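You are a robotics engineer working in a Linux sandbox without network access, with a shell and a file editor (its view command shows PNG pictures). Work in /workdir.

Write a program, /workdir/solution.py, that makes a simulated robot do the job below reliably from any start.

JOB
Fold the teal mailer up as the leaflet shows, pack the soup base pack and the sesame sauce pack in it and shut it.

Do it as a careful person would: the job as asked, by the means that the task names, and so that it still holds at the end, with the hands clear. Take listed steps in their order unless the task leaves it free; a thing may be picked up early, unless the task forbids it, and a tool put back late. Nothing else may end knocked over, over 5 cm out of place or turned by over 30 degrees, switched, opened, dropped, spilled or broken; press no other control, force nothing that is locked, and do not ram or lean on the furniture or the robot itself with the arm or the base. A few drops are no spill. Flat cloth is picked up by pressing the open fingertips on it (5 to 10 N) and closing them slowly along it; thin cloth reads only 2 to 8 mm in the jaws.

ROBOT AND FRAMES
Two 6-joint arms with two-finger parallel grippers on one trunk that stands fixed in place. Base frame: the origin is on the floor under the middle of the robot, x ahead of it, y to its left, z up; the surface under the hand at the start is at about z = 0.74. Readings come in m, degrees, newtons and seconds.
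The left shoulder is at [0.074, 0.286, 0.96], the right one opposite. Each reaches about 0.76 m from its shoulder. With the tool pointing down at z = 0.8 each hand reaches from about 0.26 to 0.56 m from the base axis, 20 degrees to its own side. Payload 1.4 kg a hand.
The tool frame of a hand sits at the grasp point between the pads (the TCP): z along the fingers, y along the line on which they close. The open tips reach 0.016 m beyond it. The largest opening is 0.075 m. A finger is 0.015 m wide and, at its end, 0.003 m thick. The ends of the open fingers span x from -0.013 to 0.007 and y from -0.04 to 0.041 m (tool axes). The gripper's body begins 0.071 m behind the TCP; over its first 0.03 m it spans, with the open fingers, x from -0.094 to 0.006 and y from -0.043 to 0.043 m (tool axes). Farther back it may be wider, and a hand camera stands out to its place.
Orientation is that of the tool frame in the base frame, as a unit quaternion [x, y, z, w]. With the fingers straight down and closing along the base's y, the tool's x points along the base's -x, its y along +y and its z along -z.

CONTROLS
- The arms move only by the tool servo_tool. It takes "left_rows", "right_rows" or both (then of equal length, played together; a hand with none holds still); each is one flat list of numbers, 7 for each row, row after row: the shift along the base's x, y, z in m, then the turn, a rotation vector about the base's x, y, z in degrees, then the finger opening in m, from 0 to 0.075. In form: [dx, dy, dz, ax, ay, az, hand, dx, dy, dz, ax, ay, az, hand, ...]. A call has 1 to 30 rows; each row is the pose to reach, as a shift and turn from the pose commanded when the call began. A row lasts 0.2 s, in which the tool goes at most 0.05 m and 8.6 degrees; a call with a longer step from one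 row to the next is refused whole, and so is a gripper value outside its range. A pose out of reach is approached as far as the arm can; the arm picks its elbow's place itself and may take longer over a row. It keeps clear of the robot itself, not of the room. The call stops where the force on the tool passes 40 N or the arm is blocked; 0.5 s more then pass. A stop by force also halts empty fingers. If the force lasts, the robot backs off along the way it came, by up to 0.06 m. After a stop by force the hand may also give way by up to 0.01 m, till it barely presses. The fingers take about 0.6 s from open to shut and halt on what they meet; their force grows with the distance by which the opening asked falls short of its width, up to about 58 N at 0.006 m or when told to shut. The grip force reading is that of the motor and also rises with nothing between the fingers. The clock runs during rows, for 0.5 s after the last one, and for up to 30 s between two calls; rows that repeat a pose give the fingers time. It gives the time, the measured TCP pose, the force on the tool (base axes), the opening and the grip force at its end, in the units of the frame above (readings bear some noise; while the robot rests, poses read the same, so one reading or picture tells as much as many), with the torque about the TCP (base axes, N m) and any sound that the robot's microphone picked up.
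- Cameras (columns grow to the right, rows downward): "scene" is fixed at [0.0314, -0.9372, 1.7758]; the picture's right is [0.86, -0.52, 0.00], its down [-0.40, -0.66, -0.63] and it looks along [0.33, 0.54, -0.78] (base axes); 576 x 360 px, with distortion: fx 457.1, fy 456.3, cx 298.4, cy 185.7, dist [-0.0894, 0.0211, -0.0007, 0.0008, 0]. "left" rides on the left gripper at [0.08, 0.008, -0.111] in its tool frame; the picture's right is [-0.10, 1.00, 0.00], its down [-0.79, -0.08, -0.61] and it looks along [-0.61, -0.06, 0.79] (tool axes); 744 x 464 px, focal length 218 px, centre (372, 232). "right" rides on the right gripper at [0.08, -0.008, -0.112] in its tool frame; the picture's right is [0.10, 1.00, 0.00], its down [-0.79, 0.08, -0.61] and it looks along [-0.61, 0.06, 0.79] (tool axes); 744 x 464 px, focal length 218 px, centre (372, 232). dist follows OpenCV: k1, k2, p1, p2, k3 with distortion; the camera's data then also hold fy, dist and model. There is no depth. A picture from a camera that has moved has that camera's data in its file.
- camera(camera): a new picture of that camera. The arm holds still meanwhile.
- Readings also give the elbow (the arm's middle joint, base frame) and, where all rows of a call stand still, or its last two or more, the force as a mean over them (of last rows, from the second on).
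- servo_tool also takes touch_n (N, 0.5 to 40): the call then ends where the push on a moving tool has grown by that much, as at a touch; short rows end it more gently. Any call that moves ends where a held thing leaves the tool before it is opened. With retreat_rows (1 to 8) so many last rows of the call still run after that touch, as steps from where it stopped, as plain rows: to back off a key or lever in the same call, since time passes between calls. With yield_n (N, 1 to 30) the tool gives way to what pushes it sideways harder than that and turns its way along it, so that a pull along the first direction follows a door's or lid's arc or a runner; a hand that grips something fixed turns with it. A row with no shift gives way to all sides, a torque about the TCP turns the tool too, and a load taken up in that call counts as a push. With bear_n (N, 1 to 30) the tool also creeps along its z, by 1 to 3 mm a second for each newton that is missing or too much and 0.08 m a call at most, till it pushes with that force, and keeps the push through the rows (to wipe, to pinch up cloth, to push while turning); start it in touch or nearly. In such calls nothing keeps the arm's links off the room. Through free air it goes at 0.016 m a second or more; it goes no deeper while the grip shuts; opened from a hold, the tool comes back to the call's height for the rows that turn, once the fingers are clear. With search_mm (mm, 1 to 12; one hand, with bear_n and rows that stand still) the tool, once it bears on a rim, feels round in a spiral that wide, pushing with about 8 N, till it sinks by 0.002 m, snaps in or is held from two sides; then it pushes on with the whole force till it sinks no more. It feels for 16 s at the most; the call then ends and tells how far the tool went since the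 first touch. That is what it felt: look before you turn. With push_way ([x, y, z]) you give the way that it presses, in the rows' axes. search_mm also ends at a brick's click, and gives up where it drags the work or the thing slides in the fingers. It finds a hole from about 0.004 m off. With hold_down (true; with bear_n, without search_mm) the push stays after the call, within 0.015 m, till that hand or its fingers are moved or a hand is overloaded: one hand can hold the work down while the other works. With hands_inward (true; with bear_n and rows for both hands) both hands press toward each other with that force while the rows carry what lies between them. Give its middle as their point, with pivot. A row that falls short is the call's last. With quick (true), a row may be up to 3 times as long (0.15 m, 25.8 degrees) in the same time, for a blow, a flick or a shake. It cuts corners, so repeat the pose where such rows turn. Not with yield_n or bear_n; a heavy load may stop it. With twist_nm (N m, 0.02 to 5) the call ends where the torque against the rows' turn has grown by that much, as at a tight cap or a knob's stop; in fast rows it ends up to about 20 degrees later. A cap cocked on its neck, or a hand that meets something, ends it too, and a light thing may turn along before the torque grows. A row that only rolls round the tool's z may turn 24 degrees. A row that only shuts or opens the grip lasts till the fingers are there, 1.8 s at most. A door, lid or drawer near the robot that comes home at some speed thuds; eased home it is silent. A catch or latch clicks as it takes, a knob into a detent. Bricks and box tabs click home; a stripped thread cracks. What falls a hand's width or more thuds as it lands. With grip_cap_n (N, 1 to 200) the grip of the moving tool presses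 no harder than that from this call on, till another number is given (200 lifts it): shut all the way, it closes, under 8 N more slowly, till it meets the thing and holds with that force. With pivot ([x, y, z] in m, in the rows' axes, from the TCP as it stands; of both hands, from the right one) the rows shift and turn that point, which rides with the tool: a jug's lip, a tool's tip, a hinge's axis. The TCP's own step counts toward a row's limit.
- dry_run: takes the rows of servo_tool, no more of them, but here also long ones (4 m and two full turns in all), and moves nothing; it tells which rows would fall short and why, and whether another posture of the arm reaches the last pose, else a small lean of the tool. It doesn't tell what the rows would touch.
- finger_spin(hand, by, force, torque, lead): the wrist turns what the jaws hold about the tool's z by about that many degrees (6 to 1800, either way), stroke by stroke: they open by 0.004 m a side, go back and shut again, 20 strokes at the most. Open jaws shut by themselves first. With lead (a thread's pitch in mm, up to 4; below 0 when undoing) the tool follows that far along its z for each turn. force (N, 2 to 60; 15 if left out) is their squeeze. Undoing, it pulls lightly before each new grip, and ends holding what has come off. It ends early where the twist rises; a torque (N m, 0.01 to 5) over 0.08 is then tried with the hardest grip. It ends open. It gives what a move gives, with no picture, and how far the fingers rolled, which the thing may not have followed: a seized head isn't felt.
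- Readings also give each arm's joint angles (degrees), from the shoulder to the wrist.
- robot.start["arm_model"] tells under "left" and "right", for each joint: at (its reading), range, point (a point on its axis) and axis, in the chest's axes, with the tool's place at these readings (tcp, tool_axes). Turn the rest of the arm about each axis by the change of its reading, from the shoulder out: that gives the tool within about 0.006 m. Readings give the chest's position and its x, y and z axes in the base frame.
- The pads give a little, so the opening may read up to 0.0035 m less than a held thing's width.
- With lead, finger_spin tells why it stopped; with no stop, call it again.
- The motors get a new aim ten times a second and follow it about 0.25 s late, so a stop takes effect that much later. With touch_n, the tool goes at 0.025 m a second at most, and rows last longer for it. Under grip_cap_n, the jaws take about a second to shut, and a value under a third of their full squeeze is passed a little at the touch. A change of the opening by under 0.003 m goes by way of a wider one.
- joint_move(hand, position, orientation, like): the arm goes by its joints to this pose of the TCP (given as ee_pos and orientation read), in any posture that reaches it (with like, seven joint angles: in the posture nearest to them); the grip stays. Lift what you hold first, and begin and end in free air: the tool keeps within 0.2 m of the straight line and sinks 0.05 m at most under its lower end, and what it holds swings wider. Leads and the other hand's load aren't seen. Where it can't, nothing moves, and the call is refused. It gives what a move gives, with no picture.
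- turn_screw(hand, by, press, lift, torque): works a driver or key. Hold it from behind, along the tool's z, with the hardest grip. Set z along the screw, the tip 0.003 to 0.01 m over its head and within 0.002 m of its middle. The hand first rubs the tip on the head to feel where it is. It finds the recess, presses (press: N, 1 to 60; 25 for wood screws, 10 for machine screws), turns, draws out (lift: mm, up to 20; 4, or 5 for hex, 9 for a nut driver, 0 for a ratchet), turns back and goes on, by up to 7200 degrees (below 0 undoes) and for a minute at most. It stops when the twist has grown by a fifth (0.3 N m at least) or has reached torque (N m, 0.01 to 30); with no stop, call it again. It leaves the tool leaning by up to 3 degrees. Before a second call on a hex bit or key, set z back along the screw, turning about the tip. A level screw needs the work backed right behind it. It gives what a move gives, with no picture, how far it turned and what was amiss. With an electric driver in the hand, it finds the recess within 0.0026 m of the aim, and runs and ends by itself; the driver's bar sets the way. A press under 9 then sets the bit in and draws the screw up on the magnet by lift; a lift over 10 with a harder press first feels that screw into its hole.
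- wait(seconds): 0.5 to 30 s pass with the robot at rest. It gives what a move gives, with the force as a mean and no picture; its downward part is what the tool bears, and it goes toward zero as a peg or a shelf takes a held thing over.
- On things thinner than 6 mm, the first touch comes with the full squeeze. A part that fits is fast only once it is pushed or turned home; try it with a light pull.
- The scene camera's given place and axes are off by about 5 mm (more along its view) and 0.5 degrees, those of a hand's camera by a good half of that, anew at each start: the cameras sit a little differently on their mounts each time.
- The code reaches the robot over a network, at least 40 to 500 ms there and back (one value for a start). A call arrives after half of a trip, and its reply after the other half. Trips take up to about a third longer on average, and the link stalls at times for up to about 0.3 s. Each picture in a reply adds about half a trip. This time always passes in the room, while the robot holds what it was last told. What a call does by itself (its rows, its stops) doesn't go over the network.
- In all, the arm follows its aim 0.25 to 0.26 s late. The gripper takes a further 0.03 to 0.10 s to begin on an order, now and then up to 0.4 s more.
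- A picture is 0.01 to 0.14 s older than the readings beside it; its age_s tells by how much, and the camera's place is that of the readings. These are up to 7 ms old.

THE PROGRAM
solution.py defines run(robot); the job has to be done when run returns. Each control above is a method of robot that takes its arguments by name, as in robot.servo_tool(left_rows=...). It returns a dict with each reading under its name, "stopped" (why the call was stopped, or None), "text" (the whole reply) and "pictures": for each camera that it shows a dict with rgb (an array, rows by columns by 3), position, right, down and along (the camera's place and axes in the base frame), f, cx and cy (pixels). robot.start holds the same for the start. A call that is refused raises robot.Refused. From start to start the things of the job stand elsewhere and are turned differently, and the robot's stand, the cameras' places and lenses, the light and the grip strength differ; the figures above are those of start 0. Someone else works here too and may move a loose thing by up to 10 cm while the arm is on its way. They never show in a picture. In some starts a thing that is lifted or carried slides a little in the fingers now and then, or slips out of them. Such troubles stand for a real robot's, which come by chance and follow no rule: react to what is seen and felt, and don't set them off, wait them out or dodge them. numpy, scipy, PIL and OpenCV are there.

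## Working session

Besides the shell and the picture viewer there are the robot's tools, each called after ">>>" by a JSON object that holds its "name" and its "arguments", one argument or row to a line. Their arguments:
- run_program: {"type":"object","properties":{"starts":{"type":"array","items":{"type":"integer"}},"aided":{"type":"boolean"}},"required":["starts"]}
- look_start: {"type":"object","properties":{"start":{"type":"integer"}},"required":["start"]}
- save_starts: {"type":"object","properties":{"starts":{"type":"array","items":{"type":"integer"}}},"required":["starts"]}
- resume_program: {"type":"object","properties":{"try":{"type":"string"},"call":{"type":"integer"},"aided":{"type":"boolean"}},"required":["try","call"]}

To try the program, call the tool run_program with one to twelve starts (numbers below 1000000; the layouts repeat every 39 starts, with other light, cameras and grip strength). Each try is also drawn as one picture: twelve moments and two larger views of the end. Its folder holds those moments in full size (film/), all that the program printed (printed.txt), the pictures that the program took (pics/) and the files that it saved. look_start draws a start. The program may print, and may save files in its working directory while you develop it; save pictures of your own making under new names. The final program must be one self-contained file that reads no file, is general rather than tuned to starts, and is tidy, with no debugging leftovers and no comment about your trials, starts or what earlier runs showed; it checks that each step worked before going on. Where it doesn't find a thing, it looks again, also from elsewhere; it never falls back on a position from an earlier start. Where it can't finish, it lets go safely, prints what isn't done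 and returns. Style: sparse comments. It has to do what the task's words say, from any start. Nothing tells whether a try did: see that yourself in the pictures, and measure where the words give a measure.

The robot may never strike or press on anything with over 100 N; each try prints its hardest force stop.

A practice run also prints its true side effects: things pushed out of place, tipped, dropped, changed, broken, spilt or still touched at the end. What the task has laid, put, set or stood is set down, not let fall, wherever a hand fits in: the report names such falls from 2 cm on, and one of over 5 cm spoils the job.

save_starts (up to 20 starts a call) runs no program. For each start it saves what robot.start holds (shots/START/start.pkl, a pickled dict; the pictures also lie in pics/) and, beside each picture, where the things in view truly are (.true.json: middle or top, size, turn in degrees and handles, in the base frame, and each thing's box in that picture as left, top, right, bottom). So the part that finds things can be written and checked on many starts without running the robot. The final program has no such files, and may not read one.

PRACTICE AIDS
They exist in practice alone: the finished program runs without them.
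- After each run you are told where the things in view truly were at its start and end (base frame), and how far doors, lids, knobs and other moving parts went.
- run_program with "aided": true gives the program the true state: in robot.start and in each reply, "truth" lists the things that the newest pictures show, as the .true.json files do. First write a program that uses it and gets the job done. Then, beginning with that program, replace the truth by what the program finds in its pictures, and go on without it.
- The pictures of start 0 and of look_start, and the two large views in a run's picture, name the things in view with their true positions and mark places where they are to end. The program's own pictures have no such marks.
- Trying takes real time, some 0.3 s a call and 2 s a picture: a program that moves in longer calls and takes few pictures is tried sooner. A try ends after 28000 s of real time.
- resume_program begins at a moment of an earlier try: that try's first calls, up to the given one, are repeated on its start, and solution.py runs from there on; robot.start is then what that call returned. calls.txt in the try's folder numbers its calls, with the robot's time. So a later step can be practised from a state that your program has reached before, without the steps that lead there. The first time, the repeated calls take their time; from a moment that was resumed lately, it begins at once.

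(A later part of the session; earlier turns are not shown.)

```bash
cd /workdir && wc -l src/*.py *.py && cat src/a_arm.py src/b_mailer.py
```

```text
   237 src/a_arm.py
   103 src/b_mailer.py
   130 src/c_motion.py
   177 src/d_sight.py
   172 src/e_room.py
   162 src/f_eyes.py
   391 src/h_folds.py
   194 src/i_table.py
   159 src/j_job.py
    97 dev.py
    74 dry.py
     7 ed.py
    31 fake.py
    70 flat.py
    35 kin.py
     4 lay.py
     4 lib.py
    12 mk.py
    21 mkcal.py
   231 prim.py
    35 scan.py
    11 show.py
  1716 solution.py
    37 src0.py
    38 tools.py
    12 top.py
    15 tr.py
  4175 total
"""Folds a roll-end mailer with two arms, packs two packs in it and shuts it.

Lengths are in mm and angles in degrees. The world frame is the base frame lowered to the table top.
The box frame sits under the middle of the box's floor: x to its right side, y toward its lid, z up.
"""
import re
from collections import namedtuple
from functools import partial
from itertools import product

import cv2
import numpy as np
from scipy.optimize import least_squares
from scipy.spatial import ConvexHull
from scipy.spatial.transform import Rotation

TABLE = np.array([0.0, 0.0, 740.0])
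SIDE = {"left": 1, "right": -1}
HAND = {1: "right", -1: "left"}
OTHER = {"left": "right", "right": "left"}
DOWN = np.diag([-1.0, 1.0, -1.0])
WIDE = 75.0
SHELF = 165.0  # front edge of the plate that carries the arms
TIP = np.array([1.5, 0.0, 16.0])
NO_FORCE = np.zeros(3)

# A pose of the tool, its opening, and the force and torque that the fingertips are to put on what they touch.
Pose = namedtuple("Pose", "p R opening force torque", defaults=(0.0, NO_FORCE, NO_FORCE))


class Failed(Exception):
    """A step could not be done."""


def vec(*values):
    return np.array(values, float)


def unit(v):
    v = np.asarray(v, float)
    return v / (np.linalg.norm(v, axis=-1, keepdims=True) + 1e-12)


def sin(deg):
    return np.sin(np.radians(deg))


def cos(deg):
    return np.cos(np.radians(deg))


def heading(v):
    return np.degrees(np.arctan2(v[1], v[0]))


def spin(deg):
    return np.exp(1j * np.radians(deg))


def flatten(points):
    """Points of the table are complex numbers x + iy."""
    return points[..., 0] + 1j * points[..., 1]


def raised(z, height):
    return np.stack(np.broadcast_arrays(np.real(z), np.imag(z), height), -1)


def wrap(deg, period=360.0):
    return (deg + period / 2) % period - period / 2


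def rot(axis, deg):
    i, j = {"x": (1, 2), "y": (2, 0), "z": (0, 1)}[axis]
    R = np.eye(3)
    R[i, i] = R[j, j] = cos(deg)
    R[j, i] = sin(deg)
    R[i, j] = -R[j, i]
    return R


def turn(rotvec):
    return cv2.Rodrigues(np.radians(np.asarray(rotvec, float)))[0]


def rotvec(R):
    return Rotation.from_matrix(R).as_rotvec(degrees=True)


def block(middle, half):
    return vec(*middle) + vec(*half) * [(x, y, z) for x in (-1, 1) for y in (-1, 1) for z in (-1, 1)]


def facing(along, camera):
    """The tool's orientation with its fingers along one direction and its camera toward another."""
    z, y = unit(along), unit(np.cross(along, camera))
    return np.array([np.cross(y, z), y, z]).T


def tip_at(point, R, opening=0.0, force=NO_FORCE):
    return Pose(vec(*point) - R @ TIP, R, opening, vec(*force))


def blend(a, b, t):
    return Pose(*(x + t * (y - x) for x, y in zip(a, b)))._replace(R=turn(t * rotvec(b.R @ a.R.T)) @ a.R)


def stride(a, b, step, swing):
    """How many steps of this length and turn lie between two poses."""
    return max(np.linalg.norm(b.p - a.p) / step, np.linalg.norm(rotvec(b.R @ a.R.T)) / swing)


class Arm:
    """Kinematics of one arm, and the errors between its readings and its true pose."""

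    LIMITS = vec((-148, 173), (-88, 118), (22, 175), (-88, 88), (2, 178), (-118, 118))
    UPPER, FORE, BEND, DROP = 264.0, np.hypot(245, 60), heading((245, 60)), 74.0
    HAND = vec(44, 0, 166.3)
    STIFFNESS = vec(80, 80, 80, 10, 10, 10)
    MASSES = ((1, 1.47, (0, 0, 130)), (2, 0.98, (-54, 0, 122)), (3, 0.47, (6, 0, -57)),
              (4, 0.4, (0, 0, 0)), (5, 0.6, (-10, 0, -70)))
    SAG = vec(0.04, 0.04, 0.16, 0.35, 0.85, 0.85)
    # Spread of the errors: joint zeros, sag, the arm's seat (shift, tilt), the camera's seat (shift, turn).
    SPREAD = np.r_[2, 2, 2, 4, 2, 3, 0.04, 0.08, 0.2, 0.2, 6, 6, 5, 0.5, 0.7, 2, 2, 2, 0.2, 0.2, 0.2]

    def __init__(self, name):
        self.name, self.side = name, SIDE[name]
        self.seat = vec(60, 300 * self.side, 220)
        self.errors = np.zeros(len(self.SPREAD))
        self.mount = vec(80, 7.85 * self.side, -111.6), rot("z", 180 + 5.65 * self.side) @ rot("y", 37.73) @ rot("z", -90)

    def chain(self, q):
        s = self.side
        links = ((2, -s, 0, self.seat), (1, 1, 0, (20, 0, 0)), (1, 1, 0, (0, 0, self.UPPER)),
                 (1, 1, 180, (-60, 0, 245)), (0, s, 90, (0, 0, -self.DROP)), (2, s, 0, (0, 0, 0)))
        p, R, points, axes, frames = np.zeros(3), np.eye(3), [], [], []
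        for angle, (axis, sign, zero, offset) in zip(q, links):
            p = p + R @ offset
            R = R @ rot("xyz"[axis], sign * (angle - zero))
            points.append(p)
            axes.append(sign * R[:, axis])
            frames.append(R)
        R = R @ DOWN
        return p + R @ self.HAND, R, np.array(points), np.array(axes), frames

    def solve(self, p, R):
        """Joint angles at which the tool reads as this pose; if it is too far, the elbow passes its limit."""
        wrist = p - R @ self.HAND - self.seat
        out, M = flatten(wrist), R @ DOWN
        x_axis, y_axis, z_axis = (flatten(M[..., k]) * np.abs(out) / out for k in range(3))
        pitch, roll = heading((M[..., 2, 2], z_axis.real)), heading((y_axis.imag, x_axis.imag))
        lean = -np.degrees(np.arcsin(np.clip(z_axis.imag, -1, 1)))
        r, z = np.abs(out) - 20 + self.DROP * sin(pitch), wrist[..., 2] + self.DROP * cos(pitch)
        c = (r * r + z * z - self.UPPER ** 2 - self.FORE ** 2) / (2 * self.UPPER * self.FORE)
        fold = np.degrees(np.arccos(np.clip(c, -1, 0.99))) - 100 * np.maximum(c - 0.99, 0)
        shoulder = heading((z, r)) - heading((self.UPPER + self.FORE * cos(fold), self.FORE * sin(fold)))
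        elbow = fold + self.BEND
        return np.stack([-self.side * np.angle(out, deg=True), shoulder, elbow, 180 + pitch - shoulder - elbow,
                         90 + self.side * lean, self.side * roll], -1)

    def slack(self, q):
        return np.minimum(q - self.LIMITS[:, 0], self.LIMITS[:, 1] - q).min(-1)

    def limited(self, q):
        inside = np.clip(q, *self.LIMITS.T)
        inside[1] -= (inside[2] - q[2]) / 2
        return inside

    def torques(self, q, force, torque):
        p, R, points, axes, _ = self.chain(q)
        return np.cross(axes, p + R @ TIP - points) @ force / 1000 + axes @ torque

    def weight(self, q):
        _, _, points, axes, frames = self.chain(q)
        torques = np.zeros(6)
        for k, mass, centre in self.MASSES:
            arm = (points[k] + frames[k] @ centre - points)[:k + 1]
            torques[:k + 1] -= 0.00981 * mass * (axes[:k + 1, 0] * arm[:, 1] - axes[:k + 1, 1] * arm[:, 0])
        return torques

    def tool(self, q, push=None, errors=None):
        """True pose of the tool at these joint readings."""
        e = self.errors if errors is None else errors
        load = self.weight(q) - (self.torques(q, *push) if np.any(push) else 0)
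        p, R = self.chain(q + e[:6] + (self.SAG + np.r_[0, e[6:10], 0]) * load)[:2]
        tilt = turn((e[13], e[14], 0))
        return self.seat + e[10:13] + tilt @ (p - self.seat), tilt @ R

    def camera(self, q, push=None, errors=None):
        e = self.errors if errors is None else errors
        p, R = self.tool(q, push, e)
        return p + R @ (self.mount[0] + e[15:18]), R @ turn(e[18:21]) @ self.mount[1]

    def joints(self, pose):
        """Joint readings at which the tool truly has this pose."""
        p, R = pose.p, pose.R
        for _ in range(3):
            q = self.solve(p, R)
            (read_p, read_R), (true_p, true_R) = self.chain(q)[:2], self.tool(q, pose[3:])
            p, R = pose.p + read_p - true_p, pose.R @ true_R.T @ read_R
        return self.solve(p, R)

    def aim(self, pose):
        """Joint command that brings the soft arm to this pose while it pushes with the pose's force."""
        q = self.joints(pose)
        return q + np.degrees(self.torques(q, *pose[3:]) / self.STIFFNESS)

    def parts(self, pose):
        """Corners of convex blocks that hold the camera, the gripper, the wrist, the fingers and the arm's links."""
        _, _, joints, _, frames = self.chain(self.solve(pose.p, pose.R))
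        half = pose.opening / 2
        blade = vec(*((x, half + y, z) for z, back, thick in ((16, -4, 3), (-52, -78, 25))
                      for x in (7, back) for y in (0, thick)))
        hand = [block((88, 8 * self.side, -122), (22, 22, 22)), block((-44, 0, -70), (51, max(46, half + 26), 22)),
                block((-44, 0, -145), (40, 40, 55)), blade, blade * (1, -1, 1)]
        cube = block((0, 0, 0), (45, 45, 45))
        links = [np.r_[a + cube @ frame.T, b + cube @ frame.T] for a, b, frame in zip(joints[1:4], joints[2:], frames[1:])]
        return [pose.p + part @ pose.R.T for part in hand] + links

    def clearance(self, pose, points):
        """How far the hand and arm keep from the table and from these points."""
        parts = self.parts(pose)
        planes = (ConvexHull(part).equations for part in parts)
        return min(np.concatenate(parts)[:, 2].min(), *((e[:, :3] @ points.T + e[:, 3:]).max(0).min() for e in planes))

    def sweep(self, a, b):
        """Poses from a to b that keep the fingertips on a line and turn the wrist's joints evenly."""
        qa, qb = self.solve(a.p, a.R), self.solve(b.p, b.R)
        wide = np.linalg.norm(rotvec(b.R @ a.R.T)) > 25
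        poses = []
        for t in np.linspace(0, 1, int(np.abs(qb - qa).max() / 13) + 2)[1:-1] if wide else ():
            q, tip = qa + t * (qb - qa), (1 - t) * (a.p + a.R @ TIP) + t * (b.p + b.R @ TIP)
            R = even = self.chain(q)[1]
            for _ in range(3):
                R = rot("z", self.side * (q[0] - self.solve(tip - R @ TIP, R)[0])) @ even
            poses.append(blend(a, b, t)._replace(p=tip - R @ TIP, R=R))
        return poses + [b]


CARD = 3.0
WALL_Y, LID_Y, TUCK_Y, FRONT_EDGE = 51.5, 110.5, 210.0, -109.7
EAR_X, WING_X, WING_EDGE = 85.0, 77.0, 126.2
OUTER_X, TOP_X, INNER_X, FLAP_EDGE = 88.5, 147.4, 154.2, 209.7
MARK = {1: "+", -1: "-"}
ROLLED = {"outer": 90, "top": 82, "inner": 98, "front ear": 91, "back ear": 91}
Panel = namedtuple("Panel", "parent hinge outward outline")


def make_panels():
    """The panels of the flat blank, parents first. A name ends in + on the right side and in - on the left."""
    def both(half):
        return half + [(-x, y) for x, y in half[::-1] if x]

    middle = {
        "floor": (None, (0, 0), (0, 1), both([(OUTER_X, -WALL_Y), (OUTER_X, WALL_Y)])),
        "front": ("floor", (0, -WALL_Y), (0, -1), both([(0, -99), (5.5, -100.2), (9.1, -104.7), (10.4, FRONT_EDGE),
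                                                        (EAR_X, FRONT_EDGE), (EAR_X, -WALL_Y)])),
        "back": ("floor", (0, WALL_Y), (0, 1), both([(EAR_X, WALL_Y), (EAR_X, LID_Y)])),
        "lid": ("back", (0, LID_Y), (0, 1), both([(WING_X, LID_Y), (WING_X, TUCK_Y)])),
        "tuck": ("lid", (0, TUCK_Y), (0, 1), both([(72.4, TUCK_Y), (72.4, 240.7), (68.1, 252), (59.9, 259.2),
                                                   (51, 261.5)])),
    }
    ear = [(EAR_X, 54.5), (126.6, 54.8), (131.6, 57), (131.6, 92), (106.7, 106.4), (EAR_X, 107.8)]
    right = {
        "front ear": ("front", (EAR_X, 0), [(x, -y) for x, y in ear[::-1]]),
        "back ear": ("back", (EAR_X, 0), ear),
        "wing": ("lid", (WING_X, 0), [(WING_X, 112), (88.9, 114.6), (99.3, 120.6), (110.8, 131.7),
                                      (WING_EDGE, 153.1), (WING_EDGE, 185.2), (WING_X, 202.5)]),
        "outer": ("floor", (OUTER_X, 0), [(OUTER_X, -51.7), (TOP_X, -53), (TOP_X, 53), (OUTER_X, 51.7)]),
        "top": ("outer", (TOP_X, 0), [(TOP_X, -49), (INNER_X, -48.7), (INNER_X, 48.7), (TOP_X, 49)]),
        "inner": ("top", (INNER_X, 0), [(INNER_X, -48.7), (FLAP_EDGE, -46), (FLAP_EDGE, 46), (INNER_X, 48.7)]),
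    }
    panels = {name: Panel(parent, vec(*hinge, CARD / 2), vec(*outward, 0), vec(*outline))
              for name, (parent, hinge, outward, outline) in middle.items()}
    for s, mark in MARK.items():
        for name, (parent, hinge, outline) in right.items():
            panels[name + mark] = Panel(parent + mark * (parent in right), vec(s * hinge[0], 0, CARD / 2),
                                        vec(s, 0, 0), vec(*outline[::s]) * (s, 1))
    return panels


PANELS = make_panels()


def folded(angles):
    """For each panel, the rotation and shift that take it from the flat blank to its place in the box frame."""
    frames = {None: (np.eye(3), np.zeros(3))}
    for name, panel in PANELS.items():
        R, t = frames[panel.parent]
        x, y, _ = panel.outward * angles.get(name, 0.0)
        fold = rot("x", y) if y else rot("y", -x)
        frames[name] = R @ fold, t + R @ (panel.hinge - fold @ panel.hinge)
    return frames


def spot(name, point, angles):
    """Where a point of the flat blank lies once its panel is folded."""
    R, t = folded(angles)[name]
    return R @ point + t


class Mailer(dict):
    """The mailer's pose (x, y, z, yaw, pitch, roll) and the fold of each panel; what is not named is zero."""

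    def __missing__(self, key):
        return 0.0

    def but(self, changes):
        return Mailer({**self, **changes})

    def plus(self, keys, steps):
        return self.but({key: self[key] + step for key, step in zip(keys, steps)})

    def frame(self):
        R = rot("z", self["yaw"]) @ rot("x", self["pitch"]) @ rot("y", self["roll"])
        return R, vec(self["x"], self["y"], self["z"])

    def frames(self):
        (B, origin), local = self.frame(), folded(self)
        R, t = map(np.array, zip(*(local[name] for name in PANELS)))
        return B @ R, t @ B.T + origin

    def polygons(self):
        return [panel.outline @ R[:, :2].T + R[:, 2] * CARD / 2 + t
                for panel, R, t in zip(PANELS.values(), *self.frames())]

    def place(self):
        return complex(self["x"], self["y"]), self["yaw"]

    def placed(self, z, yaw):
        return self.but(dict(x=z.real, y=z.imag, yaw=yaw))


def dots(polygons):
    """Points strewn over convex polygons."""
    points = []
    for polygon, scale in product(polygons, (1, 0.7, 0.35)):
        ring = scale * polygon + (1 - scale) * (polygon.min(0) + polygon.max(0)) / 2
        points += [np.linspace(a, b, 2 + int(np.linalg.norm(b - a) / 14))[1:] for a, b in zip(ring, np.roll(ring, 1, 0))]
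    return np.concatenate(points)
```

```bash
cd /workdir && cat src/c_motion.py src/f_eyes.py
```

```text
class Hands:
    """Moves both hands through true world poses."""

    def __init__(self, robot):
        self.robot, self.reply, self.carrying, self.heard = robot, robot.start, False, ""
        self.arms = {name: Arm(name) for name in SIDE}
        self.sent, self.goal, self.trim = {}, {}, {}
        for name in SIDE:
            self.forget(name, min(WIDE, self.opening(name)))

    def read(self, name):
        return Pose(1000 * np.array(self.reply[name + "_ee_pos"]) - TABLE,
                    Rotation.from_quat(self.reply[name + "_orientation"]).as_matrix())

    def angles(self, name):
        return np.delete(np.array(self.reply[name + "_joint angles"], float), 2)

    def opening(self, name):
        return 1000 * self.reply[name + "_opening"]

    def pose(self, name):
        push = self.goal[name][3:]
        return Pose(*self.arms[name].tool(self.angles(name), push), self.opening(name), *push)

    def forget(self, name, opening):
        """Takes the pose that the hand has as the commanded one."""
        self.sent[name] = self.read(name)
        self.goal[name] = Pose(*self.arms[name].tool(self.angles(name)), opening)
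        self.trim[name] = np.zeros(3)

    def plan(self, paths, step, swing):
        """Splits the hands' paths, waypoint by waypoint, into an equal number of short steps."""
        def steps(a, b):
            return max(stride(a, b, step, swing),
                       np.linalg.norm(b.force - a.force) / 2 + np.linalg.norm(b.torque - a.torque) / 0.3)

        plans = {name: [self.goal[name]] for name in paths}
        for k in range(max(map(len, paths.values()))):
            legs = {name: plans[name][-1:] + self.arms[name].sweep(plans[name][-1], path[min(k, len(path) - 1)])
                    for name, path in paths.items()}
            count = int(np.ceil(max(1, *((len(leg) - 1) * max(map(steps, leg, leg[1:])) for leg in legs.values()))))
            for name, leg in legs.items():
                for t in np.linspace(0, len(leg) - 1, count + 1)[1:-1]:
                    plans[name].append(blend(leg[int(t)], leg[int(t) + 1], t % 1))
                plans[name].append(leg[-1])
        return {name: plan[1:] for name, plan in plans.items()}

    def rows(self, plans, step):
        """The command for each step of the plans, with more rows where a step would be too long for one."""
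        rows = {name: [(self.sent[name], None)] for name in plans}
        for goals in zip(*plans.values()):
            steps = {}
            for name, goal in zip(plans, goals):
                arm = self.arms[name]
                q = arm.limited(arm.aim(goal._replace(p=goal.p + self.trim[name])))
                steps[name] = rows[name][-1][0], Pose(*arm.chain(q)[:2]), goal
            count = 1 + int(max(stride(a, b, min(48, 1.4 * step), 8.4) for a, b, _ in steps.values()))
            for name, (a, b, goal) in steps.items():
                rows[name] += [(blend(a, b, (k + 1) / count), goal) for k in range(count)]
        return {name: row[1:] for name, row in rows.items()}

    def move(self, paths, step=30.0, swing=7.0, rest=0, **options):
        """Plays a list of poses for each hand that is named."""
        for name, path in paths.items():
            if not self.reaches(name, path, -5):
                raise Failed(f"the {name} hand cannot reach that far")
        rows = self.rows({name: plan + plan[-1:] * rest for name, plan in self.plan(paths, step, swing).items()}, step)
        bearing = {name: [goal] for name, goal in self.goal.items() if goal.force.any()}
        while any(rows.values()):
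            if self.send({name: todo[:30] for name, todo in rows.items()}, options):
                rows = {name: todo[30:] for name, todo in rows.items()}
                continue
            let_go = re.search(r"row (\d+).*held thing left", self.reply["text"])
            if not let_go or self.carrying:
                raise Failed(self.reply["stopped"] or "a pose was out of reach")
            plans = {name: [goal for _, goal in todo[int(let_go[1]) - 1:]] for name, todo in rows.items()}
            count = max(map(len, plans.values()))
            rows = self.rows({**{name: goal * count for name, goal in bearing.items()}, **plans}, step)

    def go(self, name, *poses, **options):
        self.move({name: list(poses)}, **options)

    def grip(self, name, opening, rest=3, **options):
        self.go(name, self.goal[name]._replace(opening=opening), rest=rest, **options)

    def wait(self, seconds):
        self.reply = self.robot.wait(seconds=seconds)

    def reaches(self, name, poses, margin):
        arm = self.arms[name]
        return all(arm.slack(arm.aim(pose)) > margin for pose in poses)

    def send(self, batch, options):
        flat = {}
        for name, rows in batch.items():
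            p, R = self.sent[name][:2]
            flat[name + "_rows"] = [float(x) for row, goal in rows for x in
                                    (*(row.p - p) / 1000, *rotvec(row.R @ R.T), np.clip(goal.opening, 0, WIDE) / 1000)]
        self.reply = self.robot.servo_tool(**flat, **options)
        self.heard += "".join(re.findall("heard.*", self.reply["text"]))
        stopped = bool(self.reply["stopped"]) or "out of reach" in self.reply["text"]
        for name, rows in batch.items():
            self.sent[name], self.goal[name] = rows[-1]
        for name in SIDE if self.reply["stopped"] else batch if stopped else ():
            self.forget(name, self.goal[name].opening)
        return not stopped

    def miss(self, name):
        pose, goal = self.pose(name), self.goal[name]
        return pose.p + pose.R @ TIP - goal.p - goal.R @ TIP

    def settle(self, name):
        """Works off what the joints' friction leaves of a move through free air."""
        for _ in range(3):
            if np.linalg.norm(self.miss(name)) < 1:
                break
            self.trim[name] = np.clip(self.trim[name] - 0.9 * self.miss(name), -6, 6)
            self.go(name, self.goal[name])

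    def eased(self, name, pose):
        """The pose with no more force than the soft arm gives within its lead over the tool."""
        arm = self.arms[name]
        lead = np.linalg.norm(arm.chain(arm.aim(pose))[0] - arm.chain(arm.joints(pose))[0])
        return pose._replace(force=pose.force * min(1, 88 / lead))

    def rise(self, name, height):
        pose = Pose(*self.goal[name][:3])
        self.go(name, pose, pose._replace(p=pose.p + (0, 0, height)))


class Eyes(Hands):
    """Takes pictures, calibrates the arms on the flat blank and keeps track of the mailer."""

    # Where both hands look at the mailer from: ahead of it, to its side, height, lean and pitch.
    LOOKOUTS = ((-20, 190, 150, 50, 0), (-50, 125, 225, 22, 8), (-80, 180, 110, 60, 25), (30, 160, 200, 35, 0))

    def __init__(self, robot):
        super().__init__(robot)
        self.tracker, self.mailer = Tracker(), Mailer()
        self.rounds, self.views, self.random = [], [], np.random.default_rng(0)

    def view(self, name):
        picture = self.robot.camera(camera=name)["pictures"][name]
        if name in SIDE:
            pose = self.arms[name].camera(self.angles(name), self.goal[name][3:])
        else:
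            pose = 1000 * vec(*picture["position"]) - TABLE, vec(*(picture[k] for k in ("right", "down", "along"))).T
        return View(picture, pose, [part for hand, arm in self.arms.items()
                                    for part in arm.parts(self.pose(hand))[hand == name:]])

    def obstacles(self):
        shelf = raised(SHELF + 1j * np.arange(-330, 331, 20), vec(65, 100, 130)[:, None])
        return np.concatenate([dots(self.mailer.polygons()), *shelf])

    def route(self, name, end):
        """The shortest of some ways to a pose on which the hand keeps clear of everything."""
        arm, start, obstacles = self.arms[name], Pose(*self.goal[name][:3]), self.obstacles()
        ends = [(pose, arm.clearance(pose, obstacles) - 3) for pose in (start, end)]

        def margin(pose):
            need = min(22, *(room + stride(pose, near, 5, 2) for near, room in ends))
            return min(arm.clearance(pose, obstacles) - need, 3 * arm.slack(arm.solve(pose.p, pose.R)) + 9)

        def detours(pose):
            shifts = vec((0, 0, 70), (0, 80, 30), (-70, 30, 30), (0, 40, 130), (0, 170, 50), (-90, 120, 50))
            return [[]] + [[pose._replace(p=pose.p + shift * (1, SIDE[name], 1))] for shift in shifts]

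        ways = sorted((first + second + [end] for first, second in product(detours(start), detours(end))),
                      key=lambda way: sum(stride(a, b, 45, 8) for a, b in zip([start] + way, way)))
        return next((way for least, way in product((0, -10, -25), ways)
                     if all(margin(pose) > least for pose in self.plan({name: way}, 35, 14)[name])), [end])

    def enter(self, poses, **options):
        """Takes hands to new poses through free air."""
        self.move({name: self.route(name, pose) for name, pose in poses.items()}, 42, 7.8, **options)

    @staticmethod
    def parked(name):
        return tip_at((290, 390 * SIDE[name], 190), rot("z", -50 * SIDE[name]) @ DOWN, WIDE)

    def park(self, *names):
        self.enter({name: self.parked(name) for name in names})

    def approach(self, name, pose, **options):
        """Takes one hand to a pose, and the other out of its way."""
        self.enter({name: pose, OTHER[name]: self.parked(OTHER[name])}, **options)

    def survey(self, shift=0.0):
        """Views of the whole table."""
        views = []
        for x, y, z, tilt in ((280, 230, 220, -5), (330, 150, 250, 20)):
            self.enter({name: tip_at((x, y * s - 60 + shift, z), rot("y", -tilt) @ DOWN, WIDE)
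                        for name, s in SIDE.items()}, rest=1)
            views += [self.view(name) for name in SIDE]
        self.park(*SIDE)
        return views + [self.view("scene")]

    def look(self, ranges, pairs=2):
        """Finds the mailer's pose and its folds. Those in ranges may have changed by much."""
        x, y = np.clip((self.mailer["x"], self.mailer["y"]), (340, -100), (420, 50))
        views = []
        for ahead, out, height, lean, pitch in self.LOOKOUTS:
            poses = {name: tip_at((x + ahead, y + s * out, height), rot("y", -pitch) @ rot("x", -s * lean) @ DOWN, WIDE)
                     for name, s in SIDE.items()}
            self.enter(poses, rest=1)
            views += [self.view(name) for name in SIDE]
            if len(views) >= 2 * pairs:
                fit, agreement = self.tracker.fit(views, self.mailer, ranges, wide=len(views) > 2 * pairs)
                if agreement > 0.6:
                    break
        if agreement < 0.45:
            raise Failed("the mailer is not to be made out")
        self.mailer, self.views = fit, views

    def viewpoints(self, name, count):
        """Poses with very different wrist angles from which the hand's camera sees the blank."""
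        arm, random, (B, origin) = self.arms[name], self.random, self.mailer.frame()
        middle, far = origin + B @ (0, 45, 0), np.concatenate(self.mailer.polygons())[:, 0].max()
        poses, angles = [], []
        for _ in range(1500):
            tilt, lean, roll, distance = random.uniform((-30, -50, -105, 230), (60, 50, 105, 350))
            R = rot("z", heading(middle - arm.seat)) @ rot("y", -tilt) @ rot("x", lean) @ rot("z", roll) @ DOWN
            p = middle - R @ (distance * vec(-sin(17), 0, cos(17)) + arm.mount[0]) + random.uniform(-35, 35, 3)
            q = arm.solve(p, R)
            if arm.slack(q) > 12:
                body = np.concatenate(arm.parts(q, WIDE)[:5])
                if body[:, 2].min() > 65 and 185 < body[:, 0].min() and body[:, 0].max() < far:
                    poses.append(Pose(p, R, WIDE))
                    angles.append(q * (1, 1, 1, 1, 1, 0.6))
        gaps, chosen = np.full(len(poses), np.inf), []
        for _ in range(min(count, len(poses))):
            chosen.append(gaps.argmax())
            gaps = np.minimum(gaps, np.linalg.norm(angles - angles[chosen[-1]], axis=1))
        return [poses[k] for k in sorted(chosen, key=lambda k: angles[k][5])]

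    def sight_blank(self, name):
        """The pose of the hand's camera in the box frame, or None if the picture does not show it well."""
        view = self.view(name)
        guess = self.tracker.climb([view], self.mailer, 24)
        spreads = dict(x=30, y=30, z=20, yaw=8, pitch=5, roll=5)
        fit, agreement = self.tracker.refine([view], guess, spreads, (20, 14, 9, 6, 4, 2.5, 2.5), shading=0)
        B, origin = fit.frame()
        return (B.T @ (view.p - origin), B.T @ view.R) if agreement > 0.55 else None

    def adjust(self, rounds):
        """Fits the arms' errors and the blank's pose in each round. Returns the errors and each sighting's misfit."""
        size = 2 * len(Arm.SPREAD)

        def errors(x):
            return dict(zip(SIDE, x[:size].reshape(2, -1) * Arm.SPREAD))

        def misfits(x):
            rows = []
            for (blank, sightings), shift in zip(rounds, x[size:].reshape(-1, 3) * (30, 30, 5)):
                B, origin = blank.plus(("x", "y", "yaw"), shift).frame()
                for name, q, (seen_p, seen_R) in sightings:
                    p, R = self.arms[name].camera(q, errors=errors(x)[name])
                    rows.append(np.r_[p - origin - B @ seen_p + 150 * (R - B @ seen_R)[:, 2],
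                                      4 * rotvec(R @ (B @ seen_R).T)])
            return np.array(rows)

        start = np.r_[np.ravel([arm.errors / Arm.SPREAD for arm in self.arms.values()]), np.zeros(3 * len(rounds))]
        x = least_squares(lambda x: np.r_[misfits(x).ravel() / 0.6, x], start, max_nfev=3, x_scale=100).x
        return errors(x), np.linalg.norm(misfits(x), axis=1)

    def calibrate(self, count=10):
        sightings = []
        for name in SIDE:
            for pose in self.viewpoints(name, count):
                try:
                    self.approach(name, pose, rest=2)
                except Failed:
                    continue
                seen = self.sight_blank(name)
                if seen:
                    sightings.append((name, self.angles(name), seen))
            self.park(name)
        for _ in range(4):
            if min([name for name, *_ in sightings].count(name) for name in SIDE) < count / 2:
                break
            rounds = self.rounds + [(self.mailer, sightings)]
            errors, misfits = self.adjust(rounds)
            misfits = misfits[-len(sightings):]
            if misfits.max() < 3.5:
                self.rounds = rounds
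                for name, arm in self.arms.items():
                    arm.errors = errors[name]
                return
            del sightings[misfits.argmax()]
        raise Failed("the sightings of the blank do not agree")
```

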